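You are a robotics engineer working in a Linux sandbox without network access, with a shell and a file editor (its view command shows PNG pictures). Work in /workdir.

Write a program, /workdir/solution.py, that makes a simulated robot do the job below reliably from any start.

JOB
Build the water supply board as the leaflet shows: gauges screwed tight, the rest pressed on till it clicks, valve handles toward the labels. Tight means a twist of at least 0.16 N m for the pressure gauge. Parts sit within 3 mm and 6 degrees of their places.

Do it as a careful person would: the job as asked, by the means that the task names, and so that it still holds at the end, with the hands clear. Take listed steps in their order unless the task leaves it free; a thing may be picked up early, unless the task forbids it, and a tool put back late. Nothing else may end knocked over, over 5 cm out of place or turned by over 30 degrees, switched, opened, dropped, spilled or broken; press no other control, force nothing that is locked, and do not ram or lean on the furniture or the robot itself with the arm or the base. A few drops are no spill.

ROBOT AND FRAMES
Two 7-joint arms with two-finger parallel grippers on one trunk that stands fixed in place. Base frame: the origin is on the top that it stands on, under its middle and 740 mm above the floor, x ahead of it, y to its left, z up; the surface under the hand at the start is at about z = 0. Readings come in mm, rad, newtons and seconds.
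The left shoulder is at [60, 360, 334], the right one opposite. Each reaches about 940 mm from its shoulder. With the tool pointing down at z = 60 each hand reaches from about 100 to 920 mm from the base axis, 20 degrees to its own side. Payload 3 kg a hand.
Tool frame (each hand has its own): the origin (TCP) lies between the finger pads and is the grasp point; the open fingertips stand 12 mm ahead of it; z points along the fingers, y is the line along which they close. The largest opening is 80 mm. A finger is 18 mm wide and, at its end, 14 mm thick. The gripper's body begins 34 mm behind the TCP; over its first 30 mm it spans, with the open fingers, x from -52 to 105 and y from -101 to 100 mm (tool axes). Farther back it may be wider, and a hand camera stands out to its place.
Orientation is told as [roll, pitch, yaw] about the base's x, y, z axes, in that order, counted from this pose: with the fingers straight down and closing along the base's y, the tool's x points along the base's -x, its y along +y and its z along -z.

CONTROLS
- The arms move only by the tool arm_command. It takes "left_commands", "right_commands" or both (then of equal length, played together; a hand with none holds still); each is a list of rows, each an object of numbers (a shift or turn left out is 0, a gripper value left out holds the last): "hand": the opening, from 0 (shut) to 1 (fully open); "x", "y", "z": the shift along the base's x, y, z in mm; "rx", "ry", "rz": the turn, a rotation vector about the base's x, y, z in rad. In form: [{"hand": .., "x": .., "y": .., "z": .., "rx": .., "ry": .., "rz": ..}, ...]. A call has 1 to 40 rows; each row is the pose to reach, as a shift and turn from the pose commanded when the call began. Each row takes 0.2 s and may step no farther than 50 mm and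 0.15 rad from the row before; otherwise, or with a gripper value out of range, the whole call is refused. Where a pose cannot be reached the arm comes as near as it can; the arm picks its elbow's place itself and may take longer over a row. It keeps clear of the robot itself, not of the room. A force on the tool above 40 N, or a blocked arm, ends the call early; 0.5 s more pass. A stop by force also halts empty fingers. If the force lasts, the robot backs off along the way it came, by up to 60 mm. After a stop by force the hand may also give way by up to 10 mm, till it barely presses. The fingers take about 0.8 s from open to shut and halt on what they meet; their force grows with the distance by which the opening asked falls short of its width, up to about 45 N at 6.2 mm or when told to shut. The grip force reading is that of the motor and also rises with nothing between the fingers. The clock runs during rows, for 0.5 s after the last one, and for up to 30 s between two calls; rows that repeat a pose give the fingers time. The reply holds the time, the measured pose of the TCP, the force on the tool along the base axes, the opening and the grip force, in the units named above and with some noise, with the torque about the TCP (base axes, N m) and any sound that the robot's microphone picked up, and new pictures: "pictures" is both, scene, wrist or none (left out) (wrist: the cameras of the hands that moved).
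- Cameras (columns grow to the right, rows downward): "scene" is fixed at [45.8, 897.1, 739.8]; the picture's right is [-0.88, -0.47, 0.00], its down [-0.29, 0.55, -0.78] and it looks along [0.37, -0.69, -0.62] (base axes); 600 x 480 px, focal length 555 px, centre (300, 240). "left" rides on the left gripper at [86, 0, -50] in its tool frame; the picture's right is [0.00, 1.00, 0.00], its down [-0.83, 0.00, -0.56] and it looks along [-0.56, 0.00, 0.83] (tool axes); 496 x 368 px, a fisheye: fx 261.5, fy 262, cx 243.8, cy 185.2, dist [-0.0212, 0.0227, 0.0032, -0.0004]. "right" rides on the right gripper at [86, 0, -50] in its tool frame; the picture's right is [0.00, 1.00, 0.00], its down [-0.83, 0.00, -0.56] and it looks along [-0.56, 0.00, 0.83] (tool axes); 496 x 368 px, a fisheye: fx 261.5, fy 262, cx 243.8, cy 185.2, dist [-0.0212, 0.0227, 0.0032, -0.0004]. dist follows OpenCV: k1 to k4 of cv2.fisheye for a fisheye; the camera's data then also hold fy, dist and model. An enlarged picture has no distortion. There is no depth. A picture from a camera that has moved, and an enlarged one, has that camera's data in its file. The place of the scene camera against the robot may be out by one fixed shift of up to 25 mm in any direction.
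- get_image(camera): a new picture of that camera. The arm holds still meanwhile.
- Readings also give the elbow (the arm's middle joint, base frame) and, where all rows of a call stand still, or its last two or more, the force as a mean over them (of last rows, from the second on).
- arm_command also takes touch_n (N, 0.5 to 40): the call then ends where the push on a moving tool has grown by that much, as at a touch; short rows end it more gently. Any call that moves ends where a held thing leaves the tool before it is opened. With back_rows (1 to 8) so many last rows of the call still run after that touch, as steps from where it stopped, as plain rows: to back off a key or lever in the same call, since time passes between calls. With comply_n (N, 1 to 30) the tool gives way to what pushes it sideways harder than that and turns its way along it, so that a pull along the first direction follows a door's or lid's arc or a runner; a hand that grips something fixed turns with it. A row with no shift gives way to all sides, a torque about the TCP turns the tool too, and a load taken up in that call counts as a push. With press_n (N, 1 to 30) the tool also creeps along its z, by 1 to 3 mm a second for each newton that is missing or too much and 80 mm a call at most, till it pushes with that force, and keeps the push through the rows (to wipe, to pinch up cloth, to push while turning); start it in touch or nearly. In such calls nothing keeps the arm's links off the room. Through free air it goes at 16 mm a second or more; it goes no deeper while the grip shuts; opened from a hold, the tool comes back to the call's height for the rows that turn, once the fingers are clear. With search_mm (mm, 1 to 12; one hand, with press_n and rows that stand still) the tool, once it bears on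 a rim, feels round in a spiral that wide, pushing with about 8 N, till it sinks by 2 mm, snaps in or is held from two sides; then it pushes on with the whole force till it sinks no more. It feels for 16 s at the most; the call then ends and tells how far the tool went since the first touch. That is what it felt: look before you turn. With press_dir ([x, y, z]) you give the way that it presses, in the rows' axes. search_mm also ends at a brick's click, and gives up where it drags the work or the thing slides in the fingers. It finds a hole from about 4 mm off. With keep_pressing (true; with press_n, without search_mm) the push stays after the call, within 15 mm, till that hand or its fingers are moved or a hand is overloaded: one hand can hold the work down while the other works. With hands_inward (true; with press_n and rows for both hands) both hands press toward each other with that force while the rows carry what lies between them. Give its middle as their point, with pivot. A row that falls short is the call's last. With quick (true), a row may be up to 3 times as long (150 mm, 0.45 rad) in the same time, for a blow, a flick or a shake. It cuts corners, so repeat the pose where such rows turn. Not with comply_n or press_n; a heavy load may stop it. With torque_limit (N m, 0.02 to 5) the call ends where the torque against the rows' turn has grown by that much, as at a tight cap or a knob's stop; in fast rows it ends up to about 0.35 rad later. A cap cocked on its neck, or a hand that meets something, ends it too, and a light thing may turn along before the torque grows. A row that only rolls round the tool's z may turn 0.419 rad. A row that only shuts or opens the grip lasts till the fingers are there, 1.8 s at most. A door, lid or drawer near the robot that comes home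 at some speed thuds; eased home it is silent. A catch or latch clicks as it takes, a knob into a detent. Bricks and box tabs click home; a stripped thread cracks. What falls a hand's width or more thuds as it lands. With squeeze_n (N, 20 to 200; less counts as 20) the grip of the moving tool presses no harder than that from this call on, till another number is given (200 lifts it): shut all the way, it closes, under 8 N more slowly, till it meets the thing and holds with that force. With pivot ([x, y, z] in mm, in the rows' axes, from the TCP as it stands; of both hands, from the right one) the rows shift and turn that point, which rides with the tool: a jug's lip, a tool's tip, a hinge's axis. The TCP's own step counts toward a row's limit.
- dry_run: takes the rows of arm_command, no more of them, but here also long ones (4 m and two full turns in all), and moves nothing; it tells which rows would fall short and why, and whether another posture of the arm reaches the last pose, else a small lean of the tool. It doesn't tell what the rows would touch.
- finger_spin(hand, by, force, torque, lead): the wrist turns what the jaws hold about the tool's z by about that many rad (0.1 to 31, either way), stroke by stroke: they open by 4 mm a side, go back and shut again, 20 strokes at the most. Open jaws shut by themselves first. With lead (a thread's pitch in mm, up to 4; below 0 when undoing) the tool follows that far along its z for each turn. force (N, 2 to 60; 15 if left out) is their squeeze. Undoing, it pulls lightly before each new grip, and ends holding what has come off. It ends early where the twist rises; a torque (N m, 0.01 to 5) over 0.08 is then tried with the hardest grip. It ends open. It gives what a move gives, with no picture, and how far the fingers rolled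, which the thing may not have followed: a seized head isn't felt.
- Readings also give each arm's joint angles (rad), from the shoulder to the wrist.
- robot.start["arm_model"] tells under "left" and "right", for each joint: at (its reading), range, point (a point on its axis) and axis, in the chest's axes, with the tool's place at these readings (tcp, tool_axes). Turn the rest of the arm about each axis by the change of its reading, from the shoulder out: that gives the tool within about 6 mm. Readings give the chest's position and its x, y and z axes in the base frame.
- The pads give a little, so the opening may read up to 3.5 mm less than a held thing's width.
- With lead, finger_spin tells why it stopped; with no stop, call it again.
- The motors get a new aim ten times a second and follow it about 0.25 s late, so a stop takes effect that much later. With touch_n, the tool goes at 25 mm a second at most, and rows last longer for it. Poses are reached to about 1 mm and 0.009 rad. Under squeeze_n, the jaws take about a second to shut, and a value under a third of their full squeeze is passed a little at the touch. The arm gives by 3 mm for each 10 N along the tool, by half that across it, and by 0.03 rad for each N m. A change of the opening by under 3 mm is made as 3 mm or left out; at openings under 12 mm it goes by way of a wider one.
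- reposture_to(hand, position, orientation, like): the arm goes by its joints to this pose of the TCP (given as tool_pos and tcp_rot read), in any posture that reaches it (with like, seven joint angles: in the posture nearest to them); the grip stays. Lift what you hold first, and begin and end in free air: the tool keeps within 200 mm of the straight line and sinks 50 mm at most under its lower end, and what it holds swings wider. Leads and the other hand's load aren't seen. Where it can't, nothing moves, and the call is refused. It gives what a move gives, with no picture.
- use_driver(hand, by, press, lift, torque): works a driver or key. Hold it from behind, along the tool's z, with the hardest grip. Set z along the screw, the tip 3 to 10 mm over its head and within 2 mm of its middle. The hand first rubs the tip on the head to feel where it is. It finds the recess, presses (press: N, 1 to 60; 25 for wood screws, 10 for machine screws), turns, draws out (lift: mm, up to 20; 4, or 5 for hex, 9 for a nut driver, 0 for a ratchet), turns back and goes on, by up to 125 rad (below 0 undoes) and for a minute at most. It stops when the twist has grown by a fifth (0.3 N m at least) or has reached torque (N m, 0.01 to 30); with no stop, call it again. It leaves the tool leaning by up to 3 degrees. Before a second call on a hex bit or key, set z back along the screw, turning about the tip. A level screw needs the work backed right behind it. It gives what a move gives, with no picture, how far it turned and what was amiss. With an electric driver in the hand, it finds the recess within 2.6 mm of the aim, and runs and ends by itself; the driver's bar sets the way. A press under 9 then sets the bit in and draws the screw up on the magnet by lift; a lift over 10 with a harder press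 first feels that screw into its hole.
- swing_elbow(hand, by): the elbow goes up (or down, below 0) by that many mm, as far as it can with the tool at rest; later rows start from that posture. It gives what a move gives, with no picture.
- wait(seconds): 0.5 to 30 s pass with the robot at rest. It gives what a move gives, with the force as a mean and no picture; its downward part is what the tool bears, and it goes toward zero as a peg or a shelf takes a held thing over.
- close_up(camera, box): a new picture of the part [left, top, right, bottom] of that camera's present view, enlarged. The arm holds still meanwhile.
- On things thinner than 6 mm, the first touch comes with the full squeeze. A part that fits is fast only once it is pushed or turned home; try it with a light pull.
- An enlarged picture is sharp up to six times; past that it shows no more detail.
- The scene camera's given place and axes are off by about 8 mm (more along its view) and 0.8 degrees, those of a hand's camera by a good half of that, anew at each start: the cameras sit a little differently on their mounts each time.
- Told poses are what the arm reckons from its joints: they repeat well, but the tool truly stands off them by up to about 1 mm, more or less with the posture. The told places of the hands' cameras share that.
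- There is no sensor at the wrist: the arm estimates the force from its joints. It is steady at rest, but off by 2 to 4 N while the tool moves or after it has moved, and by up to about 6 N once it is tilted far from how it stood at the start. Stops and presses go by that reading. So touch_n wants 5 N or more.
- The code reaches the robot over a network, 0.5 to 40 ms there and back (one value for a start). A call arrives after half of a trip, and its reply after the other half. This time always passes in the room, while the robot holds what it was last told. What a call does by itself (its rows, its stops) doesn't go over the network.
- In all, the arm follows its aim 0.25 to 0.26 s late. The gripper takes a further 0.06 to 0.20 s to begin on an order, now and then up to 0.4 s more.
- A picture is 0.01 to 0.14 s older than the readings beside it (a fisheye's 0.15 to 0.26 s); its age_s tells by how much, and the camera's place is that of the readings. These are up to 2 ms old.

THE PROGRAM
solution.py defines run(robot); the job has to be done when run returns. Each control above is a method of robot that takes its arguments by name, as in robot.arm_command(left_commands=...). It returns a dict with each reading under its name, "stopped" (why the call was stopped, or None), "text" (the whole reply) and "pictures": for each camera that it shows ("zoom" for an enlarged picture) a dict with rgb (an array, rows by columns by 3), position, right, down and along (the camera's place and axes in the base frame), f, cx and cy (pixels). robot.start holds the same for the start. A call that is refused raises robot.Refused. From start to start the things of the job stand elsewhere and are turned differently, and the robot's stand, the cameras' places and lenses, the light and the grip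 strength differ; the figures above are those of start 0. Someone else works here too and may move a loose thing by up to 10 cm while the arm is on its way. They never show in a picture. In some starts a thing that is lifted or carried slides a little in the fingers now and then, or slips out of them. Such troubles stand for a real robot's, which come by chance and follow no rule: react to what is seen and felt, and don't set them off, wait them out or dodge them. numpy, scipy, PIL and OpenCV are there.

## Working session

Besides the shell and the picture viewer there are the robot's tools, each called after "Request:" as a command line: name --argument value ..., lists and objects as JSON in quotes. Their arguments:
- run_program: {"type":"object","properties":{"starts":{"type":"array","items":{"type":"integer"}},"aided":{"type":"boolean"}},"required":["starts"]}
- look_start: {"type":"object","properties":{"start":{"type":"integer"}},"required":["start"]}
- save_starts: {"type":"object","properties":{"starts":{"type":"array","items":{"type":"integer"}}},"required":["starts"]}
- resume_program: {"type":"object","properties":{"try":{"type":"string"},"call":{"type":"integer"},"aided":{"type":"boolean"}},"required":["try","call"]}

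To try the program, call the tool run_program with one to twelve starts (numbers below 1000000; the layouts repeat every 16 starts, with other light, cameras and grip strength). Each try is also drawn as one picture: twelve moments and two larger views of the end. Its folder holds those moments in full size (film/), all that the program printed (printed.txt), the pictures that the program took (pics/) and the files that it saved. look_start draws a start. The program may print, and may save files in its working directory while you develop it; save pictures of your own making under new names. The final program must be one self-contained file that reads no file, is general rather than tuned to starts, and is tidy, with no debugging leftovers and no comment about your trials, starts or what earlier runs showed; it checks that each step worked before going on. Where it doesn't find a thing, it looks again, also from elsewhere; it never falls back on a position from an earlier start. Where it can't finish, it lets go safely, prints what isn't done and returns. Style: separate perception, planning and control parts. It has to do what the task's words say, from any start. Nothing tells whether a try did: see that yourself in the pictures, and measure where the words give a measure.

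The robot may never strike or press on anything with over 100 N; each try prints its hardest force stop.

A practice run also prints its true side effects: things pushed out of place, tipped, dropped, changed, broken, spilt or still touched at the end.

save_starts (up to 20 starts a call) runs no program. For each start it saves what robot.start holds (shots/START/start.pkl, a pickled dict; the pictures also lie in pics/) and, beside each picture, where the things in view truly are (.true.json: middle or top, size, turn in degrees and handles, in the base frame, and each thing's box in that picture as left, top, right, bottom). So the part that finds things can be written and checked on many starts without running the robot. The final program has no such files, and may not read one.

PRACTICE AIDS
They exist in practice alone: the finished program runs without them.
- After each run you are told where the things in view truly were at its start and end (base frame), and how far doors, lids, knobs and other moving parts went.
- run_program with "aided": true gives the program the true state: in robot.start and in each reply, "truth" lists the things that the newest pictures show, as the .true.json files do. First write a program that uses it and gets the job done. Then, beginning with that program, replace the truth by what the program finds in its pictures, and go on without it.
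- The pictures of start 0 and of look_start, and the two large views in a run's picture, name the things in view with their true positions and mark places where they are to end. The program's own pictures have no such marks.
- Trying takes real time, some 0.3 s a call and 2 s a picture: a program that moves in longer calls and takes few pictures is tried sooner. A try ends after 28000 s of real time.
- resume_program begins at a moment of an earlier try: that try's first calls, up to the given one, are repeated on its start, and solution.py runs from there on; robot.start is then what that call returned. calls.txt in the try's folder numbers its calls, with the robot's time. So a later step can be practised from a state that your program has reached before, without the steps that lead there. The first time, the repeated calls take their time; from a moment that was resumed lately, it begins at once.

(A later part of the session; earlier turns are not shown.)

View /workdir/my/o.png

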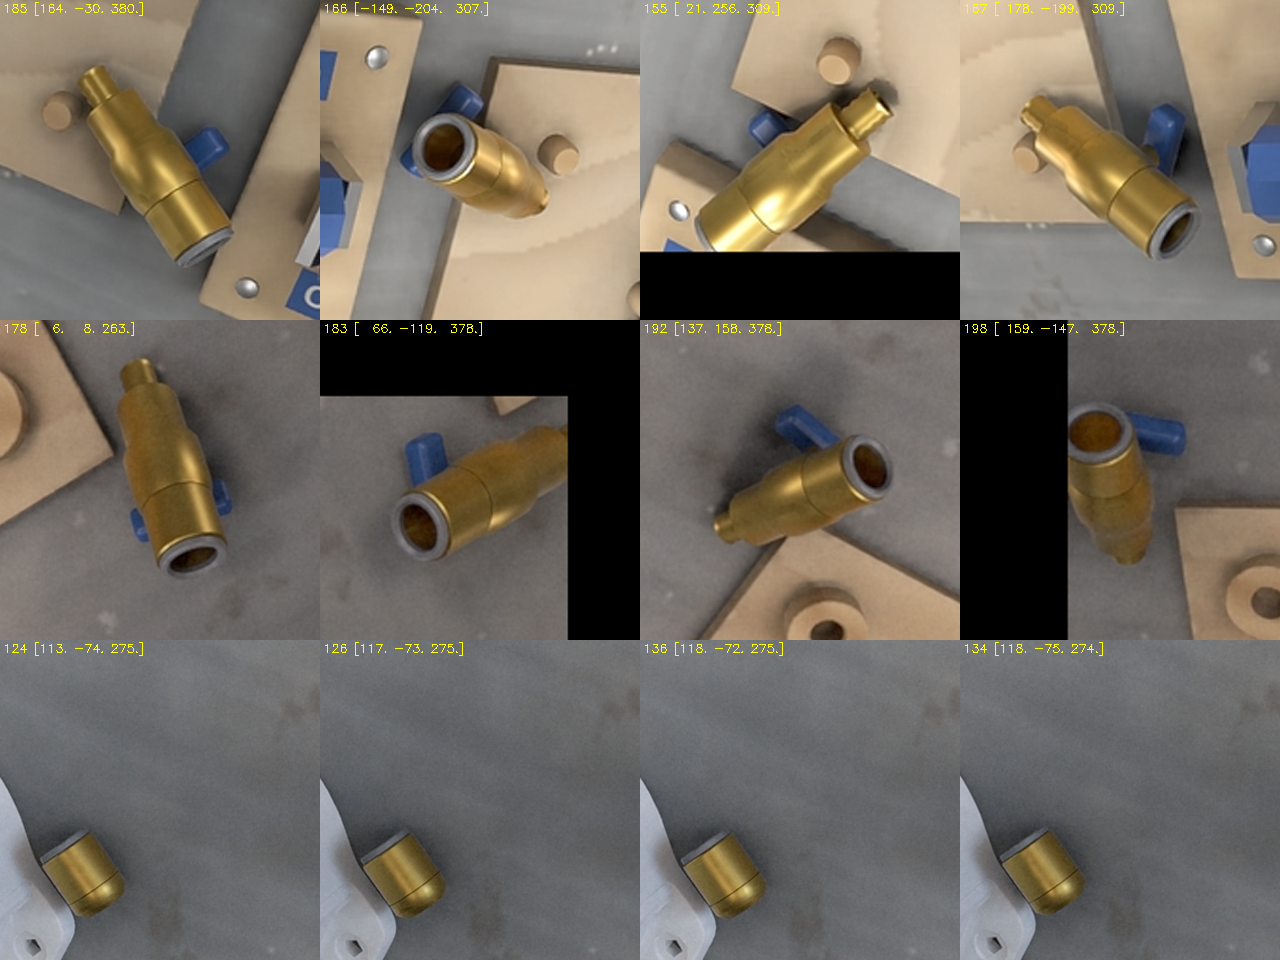

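```bash
cd /workdir; ls; ls src my dev runs | head -150; wc -l src/*.py
```

```text
__pycache__
dev
log.txt
my
pics
runs
shots
solution.py
src
start0
dev:
cal_off.py
cases.py
data.py
ed.py
held.py
hooks.py
inject.py
j2.sh
jb.py
k1.py
lg.py
lib.py
mk.sh
odd.py
prof.py
r1.py
r2.py
sheet.py
slips.py
sumj.sh
sv.py
t_b1.py
t_b2.py
t_b3.py
t_b4.py
t_b5.py
t_b6.py
t_b7.py
t_c1.py
t_c10.py
t_c11.py
t_c12.py
t_c2.py
t_c3.py
t_c4.py
t_c5.py
t_c6.py
t_c7.py
t_c8.py
t_c9.py
t_cal.py
t_d1.py
t_f1.py
t_g1.py
t_g10.py
t_g2.py
t_g3.py
t_g4.py
t_g5.py
t_g6.py
t_g7.py
t_g8.py
t_g9.py
t_h1.py
t_h2.py
t_h3.py
t_h4.py
t_j1.py
t_j2.py
t_j3.py
t_k.py
t_k1.py
t_k2.py
t_k3.py
t_k4.py
t_k5.py
t_k6.py
t_k7.py
t_l1.py
t_m1.py
t_p1.py
t_p10.py
t_p11.py
t_p2.py
t_p3.py
t_p4.py
t_p5.py
t_p6.py
t_p7.py
t_p8.py
t_p9.py
t_q1.py
t_q10.py
t_q11.py
t_q2.py
t_q3.py
t_q4.py
t_q5.py
t_q6.py
t_q7.py
t_q8.py
t_q9.py
t_r1.py
t_r2.py
t_s.py
v1.py
v2.py
v3.py
x1.py
x10.py
x11.py
x12.py
x13.py
x2.py
x3.py
x4.py
x5.py
x6.py
x7.py
x8.py
x9.py
x_base.py
x_kin.py
x_view.py
xk.py

my:
R.pkl
R2.pkl
a.txt
b.txt
board0.pkl
board1.pkl
board10.pkl
board11.pkl
board12.pkl
board13.pkl
board14.pkl
board15.pkl
board2.pkl
board3.pkl
board4.pkl
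board5.pkl
board6.pkl
board7.pkl
board8.pkl
board9.pkl
brd.png
c1.png
cal.pkl
cal16.pkl
cal2.py
ga.txt
gb.txt
held_030_start0.pkl
held_030_start12.pkl
held_030_start8.pkl
inv0.pkl
inv1.pkl
    14 src/00_head.py
   178 src/10_geometry.py
   233 src/20_models.py
    87 src/25_kinematics.py
   258 src/30_vision.py
   354 src/35_perception.py
   597 src/40_planning.py
   258 src/50_control.py
   564 src/60_job.py
  2543 total
```

```bash
cd /workdir; cat src/00_head.py src/10_geometry.py src/20_models.py
```

```text
"""Builds the water supply board: headers into their clips, then end stops and gauges, then valves.

Lengths are in mm, angles in rad and poses are 4 x 4 matrices in the base frame.
The file runs from the general to the particular: geometry, models, perception, planning, control, job.
"""
import copy
import itertools
from dataclasses import dataclass, field, replace
from functools import lru_cache

import cv2
import numpy as np
from scipy.sparse.csgraph import dijkstra
from scipy.spatial.transform import Rotation


# ======================================================================================================
# Geometry
# ======================================================================================================

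EX, EY, UP = np.eye(3)
DEG = np.pi / 180


def unit(v):
    v = np.asarray(v, float)
    return v / (np.linalg.norm(v, axis=-1, keepdims=True) + 1e-12)


def pose(position=(0, 0, 0), axes=None):
    T = np.eye(4)
    T[:3, 3] = position
    if axes is not None:
        T[:3, :3] = axes
    return T


def shift(x=0.0, y=0.0, z=0.0):
    return pose((x, y, z))


def turn(axis, angle):
    return pose(axes=Rotation.from_rotvec(np.asarray(axis, float) * angle).as_matrix())


def nudge(six):
    """The pose of a shift and a rotation vector."""
    return pose(six[:3], Rotation.from_rotvec(six[3:6]).as_matrix())


def axes_from(z, x):
    """Axes with this z, and with x as near as can be to the given one."""
    z = unit(z)
    x = unit(x - z * np.dot(x, z))
    return np.stack([x, np.cross(z, x), z], 1)


def inverse(T):
    return pose(-T[:3, :3].T @ T[:3, 3], T[:3, :3].T)


def carry(T, points):
    """Points moved by a pose, or by each pose of a stack."""
    points = np.asarray(points, float)
    if points.ndim == 1:
        return T[..., :3, :3] @ points + T[..., :3, 3]
    return points @ np.swapaxes(T[..., :3, :3], -1, -2) + T[..., None, :3, 3]


def heading(direction):
    return np.arctan2(direction[1], direction[0])


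def angle_between(a, b):
    return np.arccos(np.clip(unit(a) @ unit(b), -1, 1))


def difference(A, B):
    """The shift and the rotation vector, in base axes, that lead from pose A to pose B."""
    return B[:3, 3] - A[:3, 3], Rotation.from_matrix(B[:3, :3] @ A[:3, :3].T).as_rotvec()


def roll_pitch_yaw(T):
    yaw = heading(T[:3, 0])
    R = turn(UP, -yaw) @ T
    return np.array([np.arctan2(-R[1, 2], R[1, 1]), np.arctan2(-R[2, 0], R[0, 0]), yaw])


def ramp(value, low, high):
    return np.clip((value - low) / (high - low), 0, 1)


@dataclass
class Solid:
    """A convex piece: its corners give its outline, a box or a cylinder round it gives its bulk."""
    colour: str
    corners: np.ndarray
    frame: np.ndarray
    half: np.ndarray
    is_round: bool

    def moved(self, T):
        return Solid(self.colour, carry(T, self.corners), T @ self.frame, self.half, self.is_round)

    def skin(self, spacing):
        """Points spread over the surface of the bulk."""
        ticks = [np.linspace(-h, h, int(np.ceil(2 * h / spacing)) + 1) for h in self.half]
        grid = np.stack(np.meshgrid(*ticks), -1).reshape(-1, 3)
        grid = grid[np.isclose(np.abs(grid), self.half).any(1)]
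        if self.is_round:
            grid[:, :2] = unit(grid[:, :2]) * np.abs(grid[:, :2]).max(1, keepdims=True)
        return carry(self.frame, grid)


def block(colour, x, y, z):
    """A box given by its extent along each axis."""
    low, high = np.array([x, y, z], float).T
    return Solid(colour, np.array(list(itertools.product(x, y, z)), float), pose((low + high) / 2),
                 (high - low) / 2, False)


def lathe(colour, *profile, sides=24):
    """A solid of revolution about z, given by (z, radius) pairs."""
    angles = (np.arange(sides) + 0.5) * 2 * np.pi / sides
    corners = np.array([(r * np.cos(a), r * np.sin(a), z) for z, r in profile for a in angles])
    heights, radii = np.array(profile, float).T
    half = np.array([radii.max(), radii.max(), np.ptp(heights) / 2])
    return Solid(colour, corners, shift(z=heights.min() + half[2]), half, True)


class Body:
    """A union of solids."""

    def __init__(self, solids):
        self.solids = list(solids)
        self.frames = np.array([s.frame for s in self.solids]).reshape(-1, 4, 4)
        self.halves = np.array([s.half for s in self.solids]).reshape(-1, 3)
        self.is_round = np.array([s.is_round for s in self.solids], bool)
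        self.centres = self.frames[:, :3, 3]

    def __add__(self, other):
        return Body(self.solids + other.solids)

    def moved(self, T):
        return Body(s.moved(T) for s in self.solids)

    def grown(self, border):
        return Body(replace(s, half=s.half + border) for s in self.solids)

    def near(self, point, reach):
        gaps = np.linalg.norm(self.centres - point, axis=1) - np.linalg.norm(self.halves, axis=1)
        return Body(itertools.compress(self.solids, gaps < reach))

    def corners(self):
        return np.concatenate([s.corners for s in self.solids])

    def skin(self, spacing):
        return np.concatenate([s.skin(spacing) for s in self.solids])

    def distance(self, points, reach=60.0):
        """The signed distance from each point to the bulk; exact up to reach."""
        flat = np.ascontiguousarray(points.reshape(-1, 3).T, np.float32)
        nearest = np.full(flat.shape[1], reach, np.float32)
        extents = np.einsum('kij,kj->ki', np.abs(self.frames[:, :3, :3]), self.halves) + reach
        low, high = (self.centres - extents).astype(np.float32), (self.centres + extents).astype(np.float32)
        for k in np.flatnonzero(((high > flat.min(1, initial=np.inf)) & (low < flat.max(1, initial=-np.inf))).all(1)):
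            close = np.flatnonzero(((flat > low[k, :, None]) & (flat < high[k, :, None])).all(0))
            if len(close):
                axes = self.frames[k, :3, :3].T.astype(np.float32)
                x, y, z = np.abs(axes @ (flat[:, close] - self.centres[k, :, None].astype(np.float32)))
                hx, hy, hz = self.halves[k].astype(np.float32)
                gaps = np.array((np.hypot(x, y) - hx, z - hz) if self.is_round[k] else (x - hx, y - hy, z - hz))
                gap = np.sqrt((np.maximum(gaps, 0) ** 2).sum(0)) + np.minimum(gaps.max(0), 0)
                nearest[close] = np.minimum(nearest[close], gap)
        return nearest.reshape(points.shape[:-1])

    def blocks(self, eye, points):
        """Whether the box round any solid lies between the eye and each point."""
        flat = points.reshape(-1, 3)
        rays = (flat - eye).astype(np.float32)
        hidden = np.zeros(len(flat), bool)
        for frame, half in zip(self.frames, self.halves):
            start = carry(inverse(frame), eye)
            if (np.abs(start) > half).any():
                steps = frame[:3, :3].T.astype(np.float32) @ rays.T + np.float32(1e-6)
                a, b = (((side * half - start).astype(np.float32)[:, None] / steps) for side in (-1, 1))
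                entry, leave = np.minimum(a, b).max(0), np.maximum(a, b).min(0)
                hidden |= (entry < leave) & (entry < 1) & (entry > 0)
        return hidden.reshape(points.shape[:-1])


NOTHING = Body([])


# ======================================================================================================
# Models: the parts, the workplace and the robot
# ======================================================================================================

# A fitting's frame has its origin in the mouth (a gauge's: the end of the thread) and z along its axis.
# A valve's handle stands out along x. A header's frame has its origin under its middle, z along the
# stubs and y toward the coloured end, like the board's.
STUB_Y = (48, -12, -72, -132)
PORT_Y = 118
STUB_TOP, PORT_TOP = 64, 46
ROW_X = {'blue': -56, 'red': 56}
VALVE_STUBS = {'red': (0, 2), 'blue': (0, 2, 3)}
BOARD_TOP, CLIP_FLOOR = 18, 30
GAUGE_PITCH, GAUGE_TORQUE, GAUGE_TURNS = 1.4, 0.3, 12.0
ALONG_X, ALONG_Y = turn(EY, np.pi / 2), turn(EX, -np.pi / 2)


def bar(colour, start, end):
    """A length of a header's octagonal bar."""
    radius = 14 / np.cos(np.pi / 8)
    return lathe(colour, (start, radius), (end, radius), sides=8).moved(shift(z=14) @ ALONG_Y)


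def header_body(colour):
    cuts = (-172, -102, -42, 18, 83, 148)
    solids = [bar('brass', a, b) for a, b in zip(cuts, cuts[1:])] + [bar(colour, 148, 172)]
    solids += [block(colour, (-4, 4), (y - 10, y + 10), (28, 28.2)) for y in (83, 18, -42, -102)]
    solids.append(lathe('brass', (28, 11), (PORT_TOP, 11)).moved(shift(y=PORT_Y)))
    for y in STUB_Y:
        solids.append(lathe('brass', (28, 11.2), (34, 11.2), sides=6).moved(shift(y=y) @ turn(UP, np.pi / 6)))
        solids.append(lathe('copper', (34, 8), (62.5, 8), (STUB_TOP, 6.7)).moved(shift(y=y)))
    return Body(solids)


SOCKET = [lathe('bore', (-0.1, 8), (0, 8)), lathe('grey', (0, 11.1), (2.4, 11.1)),
          lathe('brass', (2.4, 11.4), (3, 12), (22, 12))]


def valve_body(colour):
    return Body(SOCKET + [lathe('brass', (22, 12), (29, 13.2), (35, 13.5), (41, 13), (46, 11)),
                          lathe('brass', (46, 10.8), (63.4, 10.8)),
                          lathe('brass', (63.4, 5.9), (78, 5.9)),
                          lathe('brass', (13, 4), (21, 4), sides=12).moved(shift(z=35) @ ALONG_X),
                          block(colour, (21.3, 29.3), (-18.3, 18.3), (29.7, 40.5))])


STOP_BODY = Body(SOCKET + [lathe('brass', (22, 12.3), (26, 12.2), (31, 8.3))])
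GAUGE_BODY = Body([lathe('brass', (0, 6.4), (13, 6.4)),
                   lathe('brass', (13, 7.6), (21, 7.6)),
                   lathe('black', (21, 23), (22, 24), (43, 24), (44, 23)),
                   lathe('white', (44, 21.8), (44.1, 21.8))])


def all_round(count, *orientations):
    return [turn(UP, yaw) @ R for R in orientations for yaw in np.arange(count) * 2 * np.pi / count]


@dataclass(eq=False)
class Kind:
    """A kind of part.

    colours says how much each colour counts in recognising it; a match must reach least_score by its colours
    and least_certainty by its outline. rests are the ways it comes to lie and leans the turns that may come
    on top. upright is the point and width of the hold from above by which it is fitted. The other ways to hold
    it are (point, width, merit): grips close across its axis and pinches along it.
    """
    name: str
    body: Body
    colours: dict
    least_score: float
    least_certainty: float
    rests: list
    leans: list
    upright: tuple
    grips: list
    pinches: list
    is_round: bool = False

    def __post_init__(self):
        corners = self.body.corners()
        self.middle = (corners.min(0) + corners.max(0)) / 2
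        self.radius = np.linalg.norm(corners - self.middle, axis=1).max()
        self.height = corners[:, 2].max()
        skin = self.body.skin(12)
        self.samples = skin[np.unique(np.round(skin / 16), axis=0, return_index=True)[1]]


def stretch(width, *heights, merit=0.0):
    """Ways to hold a part on its axis, each a little worse than the one before."""
    return [((0, 0, z), width, merit - 0.25 * rank) for rank, z in enumerate(heights)]


STANDING, HEAD_DOWN = np.eye(4), turn(EY, np.pi)
HEADERS = {colour: Kind(f'{colour} header', header_body(colour), {'brass': 1, 'copper': 1, colour: 2}, 350, 0.3,
                        all_round(72, STANDING), [turn(EY, roll * DEG) for roll in (0, 45, -45, 91, -91)],
                        ((0, STUB_Y[1], 50.5), 16), [((0, STUB_Y[1], 50.5), 16, 0.0)], [])
           for colour in ROW_X}
VALVES = {colour: Kind(f'{colour} valve', valve_body(colour), {'brass': 1, colour: 3}, 140, 0.38,
                       all_round(24, *[turn(EY, 94 * DEG) @ turn(UP, side * 104 * DEG) for side in (1, -1)])
                       + all_round(12, STANDING),
                       [turn(EX, end + lean) for end in (0, np.pi) for lean in (0, 0.3, -0.3)],
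                       ((0, 0, 58), 24), stretch(24, 14, 10, 6, 55, 59) + stretch(11.6, 76, merit=-1.25),
                       [((26, y, 35), 12, -3.0) for y in (-10, 10)])
          for colour in ROW_X}
STOP = Kind('end stop', STOP_BODY, {'brass': 1, 'bore': 1}, 15, 0.45,
            all_round(12, ALONG_X, turn(EY, 130 * DEG)) + [STANDING, HEAD_DOWN], [],
            ((0, 0, 24), 24), stretch(24, 7, 11, 15) + stretch(24, 21, 3, merit=-3),
            stretch(31, 15.5, merit=-3), is_round=True)
GAUGE = Kind('gauge', GAUGE_BODY, {'black': 1, 'white': 1, 'brass': 2}, 100, 0.38,
             all_round(12, ALONG_X, turn(EY, 50 * DEG)) + [STANDING, HEAD_DOWN], [],
             ((0, 0, 35), 48), stretch(48, 27, 23, 32) + stretch(48, 40, merit=-4) + stretch(13, 6, merit=-6),
             stretch(44, 22, merit=-3), is_round=True)
FITTINGS = (*VALVES.values(), GAUGE, STOP)
KINDS_OF_PART = (*HEADERS.values(), *FITTINGS)


@dataclass(eq=False)
class Part:
    kind: Kind
    pose: np.ndarray
    certainty: float = 1.0

    @property
    def body(self):
        return self.kind.body.moved(self.pose)

    @property
    def centre(self):
        return carry(self.pose, self.kind.middle)


@dataclass(eq=False)
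class Place:
    """Where a part belongs: its row, and its pose and the top of what it goes on, in that row's header."""
    name: str
    kind: Kind
    row: str
    seat: np.ndarray
    rim: float


def stub_place(kind, row, k):
    return Place(f'{kind.name} on stub {k + 1} of the {row} header', kind, row,
                 shift(0, STUB_Y[k], 42.5) @ turn(UP, np.pi), STUB_TOP)


def gauge_place(row):
    return Place(f'gauge on the {row} header', GAUGE, row, shift(0, PORT_Y, 37), PORT_TOP)


# The leaflet's steps, in its order. The row next to the leaflet comes last, which keeps the gap between them open.
STEPS = ([Place(f'{row} header', HEADERS[row], row, np.eye(4), 20) for row in ROW_X],
         [place for row in ROW_X
          for place in (*(stub_place(STOP, row, k) for k in range(4) if k not in VALVE_STUBS[row]), gauge_place(row))],
         [stub_place(VALVES[row], row, k) for row in ROW_X for k in VALVE_STUBS[row]])
PLACES = sum(STEPS, [])
HEADER_PLACES = {place.row: place for place in STEPS[0]}


def label(colour, x, y, length):
    return block(colour, (x - 9, x + 9), (y - length / 2, y + length / 2), (BOARD_TOP + 0.4, BOARD_TOP + 0.5))


BOARD_LABELS = Body([label(colour if k in VALVE_STUBS[colour] else 'paper', x - 42, y, 46)
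                     for colour, x in ROW_X.items() for k, y in enumerate(STUB_Y)]
                    + [label(colour, x - 36, 145, 60) for colour, x in ROW_X.items()])
BOARD_BASE = Body([block('wood', (-115, 115), (-205, 205), (0, BOARD_TOP))]
                  + [block(colour, (x - 20.5, x + 20.5), (y - 8, y + 8), (BOARD_TOP, 50))
                     for colour, x in ROW_X.items() for y in (83, -102)]
                  + [block('grey', (x - 16, x + 16), (y - 4, y + 4), (BOARD_TOP, 48))
                     for x in ROW_X.values() for y in (176.4, -176.4)])
PEGBOARD_TOP = 9
PEGBOARD_PLATE = Body([block('wood', (-133, 133), (-100, 100), (0, PEGBOARD_TOP))])
PEGBOARD = PEGBOARD_PLATE + Body(
    lathe('wood', (PEGBOARD_TOP, radius), (21, radius), sides=12).moved(shift(x, y))
    for x, radius, ys in ((-99, 7, (-66, 0, 66)), (-33, 7, (0, 66)), (33, 7, (-66, 0, 66)), (99, 16, (-66, 66)))
    for y in ys)

# The bench in the board's frame: the leaflet on its plinth, with room for how it may stand on it.
BENCH_LOW, BENCH_HIGH = np.array([-390, -620]), np.array([460, 620])
BENCH_TOP = Body([block('', (-390, 460), (-620, 620), (-40, 0))])
LEAFLET = Body([block('grey', (205, 415), (-225, 225), (0, 61))]
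               + [block('grey', (-10, 110), (-228, 228), (0, 300)).moved(shift(221, 0, 62) @ turn(EY, 27 * DEG))])
NEXT_BENCH = Body([block('grey', (520, 1200), (-1000, 1000), (0, 400))])


FINGERTIP = 12
OPEN_PADS = Body(block('black', (-8.8, 8.8), ys, (-4.6, 10.2)) for ys in ((-49.7, -40.3), (40.3, 49.7)))


def hand_body(opening):
    """The hand in the tool frame, the four solids of its fingers first."""
    solids = []
    for side in (1, -1):
        def across(a, b):
            return sorted((side * (opening / 2 + a), side * (opening / 2 + b)))
        solids += [block('grey', (-9, 9), across(0, 15), (-7, 12)), block('grey', (-11, 11), across(9, 26), (-34, -7))]
    return Body(solids + [block('grey', (-18, 18), (-101, 101), (-50, -34)),
                          block('grey', (-31, 31), (-102, 102), (-110, -50)),
                          block('grey', (-52, -24), (-19, 19), (-78, -38)),
                          block('grey', (66, 105), (-17, 17), (-84, -43)),
                          block('grey', (28, 90), (-17, 17), (-104, -72))])


# Each arm in Craig's convention, its joint ranges, and balls (x, y, z, radius) that cover each link.
HANDS = ('left', 'right')
SIDE = {'left': 1, 'right': -1}
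OTHER = {'left': 'right', 'right': 'left'}
LINK_LENGTH = (0, 0, 0, 82.5, -82.5, 0, 88)
LINK_OFFSET = (334, 0, 316, 0, 384, 0, 0)
LINK_TWIST = np.array([0, -90, 90, 90, -90, 90, 90]) * DEG
JOINT_ZERO = np.array([0, 0, 0, 0, 0, np.pi, 0])
JOINT_LOW = np.array([-2.862, -1.727, -2.862, 0.105, -2.862, -0.575, -3.647])
JOINT_HIGH = np.array([2.862, 1.727, 2.862, 3.036, 2.862, 3.124, 2.076])
JOINT_SLACK = np.array([0.08, 0.08, 0.08, 0.13, 0.08, 0.08, 0.08])
FLANGE_TO_TOOL = shift(z=207.3) @ turn(UP, np.pi)
LINK_BALLS = {
    2: [(0, 0, 65, 65), (0, 0, -65, 65), (0, -90, 0, 65), (0, -160, 0, 62)],
    3: [(0, 0, -80, 62), (30, 0, -30, 62), (82, 50, 0, 62), (82, -50, 0, 62)],
    4: [(-50, 45, 0, 62), (-82, 95, 0, 62)],
    5: [(0, 0, -220, 62), (0, 0, -165, 70), (0, 70, -110, 45), (0, -70, -110, 45), (0, 80, -55, 45),
        (0, -80, -55, 45), (0, 70, 0, 60), (0, -70, 0, 60)],
    6: [(0, 0, 0, 60), (88, 35, 0, 58), (88, -15, 0, 58)],
    7: [(0, 0, 70, 52), (0, 55, 72, 38), (0, -55, 72, 38)],
    8: [(0, y, z, radius) for y in (-80, -40, 0, 40, 80) for z, radius in ((-82, 42), (-52, 30))]
       + [(-38, 0, -58, 28), (86, 0, -62, 30), (55, 0, -88, 28)]
       + [(0, y, -6, 24) for y in (-48, -16, 16, 48)]}
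MAST = Body([block('grey', (-110, 48), (-32, 32), (0, 1000)), lathe('grey', (0, 50), (40, 50))])
ARM_FOOT = Body([lathe('grey', (0, 74), (70, 74)), lathe('grey', (70, 64), (280, 64)),
                 lathe('grey', (200, 80), (395, 80)), block('grey', (-160, 20), (-95, 95), (0, 25)),
                 block('grey', (-160, 0), (-75, 75), (25, 130))])
```

```bash
cd /workdir; cat src/25_kinematics.py src/30_vision.py
```

```text
# ======================================================================================================
# Kinematics
# ======================================================================================================

def link(joint, angle):
    """The pose of a link in the one before it, for each angle."""
    angle = np.asarray(angle, float)
    c, s, zero = np.cos(angle), np.sin(angle), np.zeros(angle.shape)
    ct, st, offset = np.cos(LINK_TWIST[joint]), np.sin(LINK_TWIST[joint]), LINK_OFFSET[joint]
    entries = [c, -s, zero, zero + LINK_LENGTH[joint], s * ct, c * ct, zero - st, zero - st * offset,
               s * st, c * st, zero + ct, zero + ct * offset, zero, zero, zero, zero + 1]
    return np.stack(entries, -1).reshape(angle.shape + (4, 4))


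def joint_signs(hand):
    return np.where(np.arange(7) % 2, (1, 1, 1, -1, 1, -1, 1), -SIDE[hand])


def arm_base(hand):
    return shift(60, 360 * SIDE[hand])


def link_poses(hand, joints):
    """The poses of the base, the seven links and the tool."""
    angles = joints * joint_signs(hand) + JOINT_ZERO
    poses = [arm_base(hand)]
    for joint in range(7):
        poses.append(poses[-1] @ link(joint, angles[..., joint]))
    return poses + [poses[-1] @ FLANGE_TO_TOOL]


def tool_pose(hand, joints):
    return link_poses(hand, joints)[-1]


def to_end(joints):
    return np.minimum(joints - JOINT_LOW, JOINT_HIGH - joints)


def postures(hand, T, count=48):
    """Joint angles that bring the tool to a pose, in closed form for a spread of last-joint angles."""
    last = np.linspace(JOINT_LOW[6], JOINT_HIGH[6], count + 2)[1:-1] * -SIDE[hand]
    wrist = inverse(arm_base(hand)) @ T @ inverse(FLANGE_TO_TOOL) @ np.linalg.inv(link(6, last))
    shoulder = np.einsum('nji,nj->ni', wrist[:, :3, :3], LINK_OFFSET[0] * UP - wrist[:, :3, 3])
    upper, lower, crank = LINK_OFFSET[2], LINK_OFFSET[4], LINK_LENGTH[3]
    a, b = np.hypot(upper, crank), np.hypot(lower, crank)
    found = []
    with np.errstate(invalid='ignore'):
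        elbow = (np.arccos((a * a + b * b - (shoulder ** 2).sum(1)) / (2 * a * b))
                 + np.arctan2(upper, crank) + np.arctan2(lower, crank) - 2 * np.pi)
        seen = carry(np.linalg.inv(link(3, np.nan_to_num(elbow)) @ link(4, 0.0)), -upper * UP)
        rise = np.arcsin(seen[:, 2] / np.hypot(shoulder[:, 0], shoulder[:, 1]))
    for sixth in np.array([rise, np.pi - rise]) - heading(shoulder.T):
        fifth = heading(seen.T) - heading(np.einsum('nij,nj->in', link(5, sixth)[:, :3, :3], shoulder))
        R = wrist[:, :3, :3] @ (link(3, elbow) @ link(4, fifth) @ link(5, sixth))[:, :3, :3].transpose(0, 2, 1)
        for k in (1, -1):
            found.append(np.stack([np.arctan2(k * R[:, 1, 2], k * R[:, 0, 2]), k * np.arccos(R[:, 2, 2].clip(-1, 1)),
                                   np.arctan2(k * R[:, 2, 1], -k * R[:, 2, 0]), elbow, fifth, sixth, last], 1))
    joints = ((np.concatenate(found) - JOINT_ZERO) * joint_signs(hand) - JOINT_LOW) % (2 * np.pi) + JOINT_LOW
    return joints[(to_end(joints) > JOINT_SLACK).all(1)]


BALL_RADII = np.array([ball[3] for balls in LINK_BALLS.values() for ball in balls], float)
BALL_LINKS = np.array([index for index, balls in LINK_BALLS.items() for _ in balls])


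def ball_centres(hand, joints):
    poses = link_poses(hand, joints)
    return np.concatenate([carry(poses[index], np.array(balls)[:, :3]) for index, balls in LINK_BALLS.items()], -2)


def arm_body(hand, joints):
    """The links of an arm, without the hand."""
    balls = zip(ball_centres(hand, joints)[BALL_LINKS < 8], BALL_RADII)
    return Body(lathe('grey', (-r, 0.45 * r), (-0.4 * r, r), (0.4 * r, r), (r, 0.45 * r), sides=8).moved(pose(centre))
                for centre, r in balls)


FINGERS_DOWN = turn(EY, np.pi)
CAMERA_MOUNT = pose((86, 0, -50), axes_from((-0.562, 0, 0.827), EY))
FEET = {hand: ARM_FOOT.moved(arm_base(hand)) for hand in HANDS}
TRUNK = MAST + FEET['left'] + FEET['right']
# The robot won't take a hand close to the columns of its arms.
COLUMNS = Body(s for foot in FEET.values() for s in foot.solids if s.is_round).grown(27)
KEEP_OFF = TRUNK + COLUMNS


# ======================================================================================================
# Perception: pictures, colours and the fitting of models
# ======================================================================================================

@dataclass
class Calibration:
    """What is learnt about a camera: how it sits off its mount, and its colour cast."""
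    offset: np.ndarray = field(default_factory=lambda: np.zeros(6))
    cast: np.ndarray = field(default_factory=lambda: np.zeros(3))


class View:
    """A hand camera's picture, with the tool's pose at the time, and the robot as it then stood in the way."""

    def __init__(self, picture, tool, calibration, cover=NOTHING):
        self.rgb = np.ascontiguousarray(picture['rgb'])
        self.tool, self.calibration, self.cover = tool, calibration, cover
        self.focal = np.array([picture['f'], picture.get('fy', picture['f'])], float)
        self.middle = np.array([picture['cx'], picture['cy']], float) - 0.5
        self.lens = picture.get('dist') if picture.get('model') == 'fisheye' else None
        self.size = np.array(self.rgb.shape[1::-1])
        self.level = np.log(np.median(self.rgb[::4, ::4, 1]) + 6.0)
        self.update()

    def update(self):
        self.frame = self.tool @ CAMERA_MOUNT @ nudge(self.calibration.offset)
        self.eye = self.frame[:3, 3]

    def uncovered(self):
        view = copy.copy(self)
        view.cover = NOTHING
        return view

    def project(self, points):
        q = (points - self.eye) @ self.frame[:3, :3]
        if self.lens is None:
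            return q[..., :2] / np.maximum(q[..., 2:], 1e-3) * self.focal + self.middle
        angle = np.minimum(np.arctan2(np.linalg.norm(q[..., :2], axis=-1), q[..., 2]), 1.6)
        radius = angle * np.polyval([*self.lens[::-1], 1], angle ** 2)
        return unit(q[..., :2]) * radius[..., None] * self.focal + self.middle

    def shows(self, points, border=2):
        uv = self.project(points)
        return ((uv >= border) & (uv <= self.size - 1 - border)).all(-1)

    def hides(self, points):
        return self.cover.blocks(self.eye, points)

    def grain(self, point):
        """The size of a pixel at that point."""
        return np.linalg.norm(point - self.eye) / self.focal[0]

    def sample(self, points, blur=0.0):
        """The colours at a two-dimensional array of points, blurred by so many pixels."""
        uv = self.project(points).astype(np.float32)
        rgb = cv2.GaussianBlur(self.rgb, (0, 0), blur) if blur > 0.5 else self.rgb
        return cv2.remap(rgb, uv[..., 0], uv[..., 1], cv2.INTER_LINEAR, borderMode=cv2.BORDER_REPLICATE)

    def colours(self, points, blur=0.0):
        return classify(self.sample(points, blur), self.calibration.cast, self.level)


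def classify(rgb, cast, level):
    """How much each pixel looks like each material, from 0 to 1."""
    logs = np.log(rgb + np.float32(6)) - cast.astype(np.float32)
    red, yellow = logs[..., 0] - logs[..., 1], logs[..., 1] - logs[..., 2]
    light = logs[..., 1] - np.float32(level)
    glare = ramp(rgb[..., 0].astype(np.float32), 235, 252)
    plain = ramp(np.hypot(red, yellow), 0.45, 0.2)
    brass = ramp(yellow - red + 0.15 * glare, 0.18, 0.42) * ramp(yellow + 0.3 * glare, 0.3, 0.5)
    return {'brass': brass,
            'bore': np.maximum(brass, ramp(light, -0.4, -1.0)),
            'copper': ramp(red, 0.3, 0.45) * ramp(yellow, 0.12, 0.3) * ramp(yellow - red, 0.35, 0.15),
            'red': ramp(red - 0.8 * yellow, 0.2, 0.5),
            'blue': ramp(-red - yellow, 0.25, 0.55),
            'wood': ramp(red + yellow, 0.15, 0.35) * ramp(red + yellow, 0.95, 0.7),
            'black': ramp(light, 0.0, -0.9) * plain,
            'white': ramp(light, -0.1, 0.5) * plain,
            'paper': ramp(red + yellow, 0.42, 0.12)}


def outlines(body, eye, project):
    """The solids from far to near, boards first, each with the corners on its outline and their projections."""
    found = []
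    depth = np.linalg.norm(body.centres - eye, axis=1) + [1e4 * (s.colour == 'wood') for s in body.solids]
    for k in np.argsort(-depth):
        solid = body.solids[k]
        flat = project(solid.corners)
        hull = cv2.convexHull(flat.astype(np.float32), returnPoints=False)[:, 0]
        found.append((solid, solid.corners[hull], flat[hull]))
    return found


def outline_points(body, others, view, spacing):
    """Points on the visible colour edges of a body: place, outward direction, colours inside and outside."""
    ahead = body.centres.mean(0) - view.eye
    axes = axes_from(ahead, view.frame[:3, 0])

    def project(points):
        q = (points - view.eye) @ axes
        return q[:, :2] / np.maximum(q[:, 2:], 1.0) * np.linalg.norm(ahead)

    drawn = outlines(body + others, view.eye, project)
    own = {id(solid) for solid in body.solids}
    points, outward, owner = [], [], []
    for k, (solid, corners, flat) in enumerate(drawn):
        if id(solid) in own and solid.colour != 'grey':
            run = np.cumsum(np.linalg.norm(np.roll(flat, -1, 0) - flat, axis=1))
            marks = np.arange(spacing / 2, run[-1], spacing)
            side = np.searchsorted(run, marks)
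            part = (run[side] - marks) / np.diff(run, prepend=0)[side]
            start, end = corners[side], corners[(side + 1) % len(corners)]
            points.append(end + (start - end) * part[:, None])
            outward.append(unit(np.cross(end - start, points[-1] - view.eye)))
            owner += [k] * len(marks)
    points, outward, owner = np.concatenate(points), np.concatenate(outward), np.array(owner)
    probes = project(np.concatenate([points - 0.2 * outward, points + 0.7 * outward]))
    front = np.full(len(probes), -1)
    for k, (_, _, flat) in enumerate(drawn):
        sides = np.roll(flat, -1, 0) - flat
        normals = np.stack([sides[:, 1], -sides[:, 0]], 1)
        front[(probes @ normals.T <= (normals * flat).sum(1)).all(1)] = k
    inner, outer = front.reshape(2, -1)
    names = np.array([solid.colour for solid, _, _ in drawn] + [''])
    keep = (inner <= owner) & (outer < owner) & (names[outer] != names[owner]) & view.shows(points, 4)
    keep &= ~view.hides(points)
    return points[keep], outward[keep], names[owner[keep]], names[outer[keep]]


@dataclass
class Edges:
    """Outline points of a model, and where a picture shows the matching edges."""
    view: View
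    points: np.ndarray
    pixels: np.ndarray
    normals: np.ndarray
    strength: np.ndarray
    noise: float

    def misfit(self, motion):
        """How far each point lies from its edge once the model has made this motion."""
        return ((self.view.project(carry(motion, self.points)) - self.pixels) * self.normals).sum(1)


DARK_RIM = 0.35  # Brass darkens toward its outline, and so looks this much smaller than it is.


def find_edges(body, others, view, span, spacing):
    """Looks for the edge of each outline point within span of it."""
    grain = view.grain(body.centres.mean(0))
    points, outward, inside, outside = outline_points(body, others, view, max(spacing, 1.5 * grain))
    if len(points) < 6:
        return None
    step, width = max(0.5 * grain, span / 12), 4
    count = int(np.ceil(span / step)) + 1
    offsets = np.arange(0.5 - count - width, count + width) * step
    seen = view.colours(points[:, None] + outward[:, None] * offsets[:, None], max(0.6, 0.6 * step / grain))
    profile = np.zeros((len(points), len(offsets)), np.float32)
    for colour, likeness in seen.items():
        profile[inside == colour] += likeness[inside == colour]
        profile[outside == colour] -= likeness[outside == colour]
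    profile[np.isin(outside, list(seen))] /= 2
    kernel = np.array([[0.15, 0.25, 0.3, 0.3, -0.3, -0.3, -0.25, -0.15]], np.float32)
    drop = cv2.filter2D(profile, -1, kernel)[:, width:width + 2 * count + 1]
    places = np.arange(-count, count + 1) * step
    best = np.argmax((drop * (1 - 0.3 * (places / places[-1]) ** 2))[:, 1:-1], 1) + 1
    before, peak, after = (drop[np.arange(len(best)), best + k] for k in (-1, 0, 1))
    between = np.clip(0.5 * (after - before) / np.maximum(2 * peak - before - after, 1e-3), -1, 1)
    edge = points + outward * (places[best] + between * step + DARK_RIM * (inside == 'brass'))[:, None]
    along = np.cross(outward, unit(points - view.eye))
    pixels = view.project(edge)
    tangent, across = view.project(edge + along) - pixels, view.project(edge + outward) - pixels
    normals = np.stack([tangent[:, 1], -tangent[:, 0]], 1)
    normals /= (normals * across).sum(1, keepdims=True)
    return Edges(view, points, pixels, normals, np.clip(peak, 0, 1), np.hypot(0.3, 0.5 * grain))


def solve(misfit, weights, scale, start, spread, rounds=3):
    """Robust Gauss-Newton steps from start; spread says how far each unknown is expected from zero."""
    x, deltas = start.copy(), np.diag(np.minimum(spread, 1.0) * 1e-3)
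    slope = np.stack([(misfit(x + d) - misfit(x)) / d.sum() for d in deltas], 1)
    for _ in range(rounds):
        residual = misfit(x)
        w = weights / (1 + (residual / scale) ** 2)
        x -= np.linalg.solve(slope.T * w @ slope + np.diag(spread ** -2.0),
                             slope.T @ (w * residual) + x / spread ** 2)
    return x


def edge_weights(edges, span):
    """The weight of each edge, and the misfit at which it counts half."""
    weights = np.concatenate([ramp(e.strength, 0.1, 0.6) / e.noise ** 2 / 6 for e in edges])
    scale = np.concatenate([np.full(len(e.points), max(e.noise, span / 4)) for e in edges])
    return weights, scale


def agreement(edges, motion):
    """The share of the outline that the picture confirms."""
    close = ramp(np.abs(edges.misfit(motion)), 3 * edges.noise + 0.3, edges.noise + 0.3)
    return float(np.mean(close * ramp(edges.strength, 0.1, 0.4)))


def fit_pose(body, T, views, others, spread, spans=(6, 4, 2.5, 1.5), axes=None):
    """Fits a body to the edges in the views, starting at pose T.

    spread is the leeway along and about the given axes (else the base's), about the body's middle.
    Several views may each be a little off, as the arms are. Returns the pose and how well the views agree.
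    """
    pivot = pose(carry(T, body.centres.mean(0)), axes)
    local = inverse(pivot) @ T
    spacing = max(1.5, np.ptp(body.corners(), axis=0).max() / 60)
    spread = np.r_[spread, np.full(2 * len(views), 0.3 if len(views) > 1 else 0.001)]

    def placed(x, k):
        return pose(views[k].frame[:3, :2] @ x[6 + 2 * k:8 + 2 * k]) @ pivot @ nudge(x) @ local

    x, score = np.zeros(len(spread)), 0.0
    for span in spans:
        found = {k: find_edges(body.moved(placed(x, k)), others, view, span, spacing) for k, view in enumerate(views)}
        edges = {k: e for k, e in found.items() if e}
        if not edges:
            break
        back = {k: inverse(placed(x, k)) for k in edges}
        x = solve(lambda y: np.concatenate([e.misfit(placed(y, k) @ back[k]) for k, e in edges.items()]),
                  *edge_weights(edges.values(), span), x, spread)
        score = np.average([agreement(e, placed(x, k) @ back[k]) for k, e in edges.items()],
                           weights=[len(e.points) for e in edges.values()])
    return pivot @ nudge(x) @ local, score


class Plan:
    """A square of a level plane, as a grid on which pictures and models are compared."""

    def __init__(self, centre, half, step):
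        self.centre, self.step, self.count = np.asarray(centre, float), step, int(np.ceil(half / step))
        ticks = np.arange(-self.count, self.count + 1) * step
        self.points = self.centre + np.stack([*np.meshgrid(ticks, ticks), np.zeros((len(ticks),) * 2)], -1)

    def cell(self, points, eye):
        """Where the rays from the eye through the points meet the grid, in cells from its middle."""
        rays = points - eye
        hits = eye[:2] + rays[..., :2] * (self.centre[2] - eye[2]) / np.minimum(rays[..., 2:], -1.0)
        return (hits - self.centre[:2]) / self.step

    def draw(self, body, eye, palette, count=None):
        """A picture of a body on the grid, with a channel for each colour of the palette."""
        count = self.count if count is None else count
        canvas = np.zeros((2 * count + 1, 2 * count + 1, len(palette)), np.uint8)
        for solid, _, flat in outlines(body, eye, lambda points: self.cell(points, eye)):
            paint = [1 if solid.colour == colour or colour == 'any' else 0 for colour in palette]
            cv2.fillConvexPoly(canvas, np.round(np.clip(flat + count, -2000, 2000) * 16).astype(np.int32),
                               paint, shift=4)
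        return canvas

    def colours(self, view):
        return view.colours(self.points, 0.4 * self.step / view.grain(self.centre))
```

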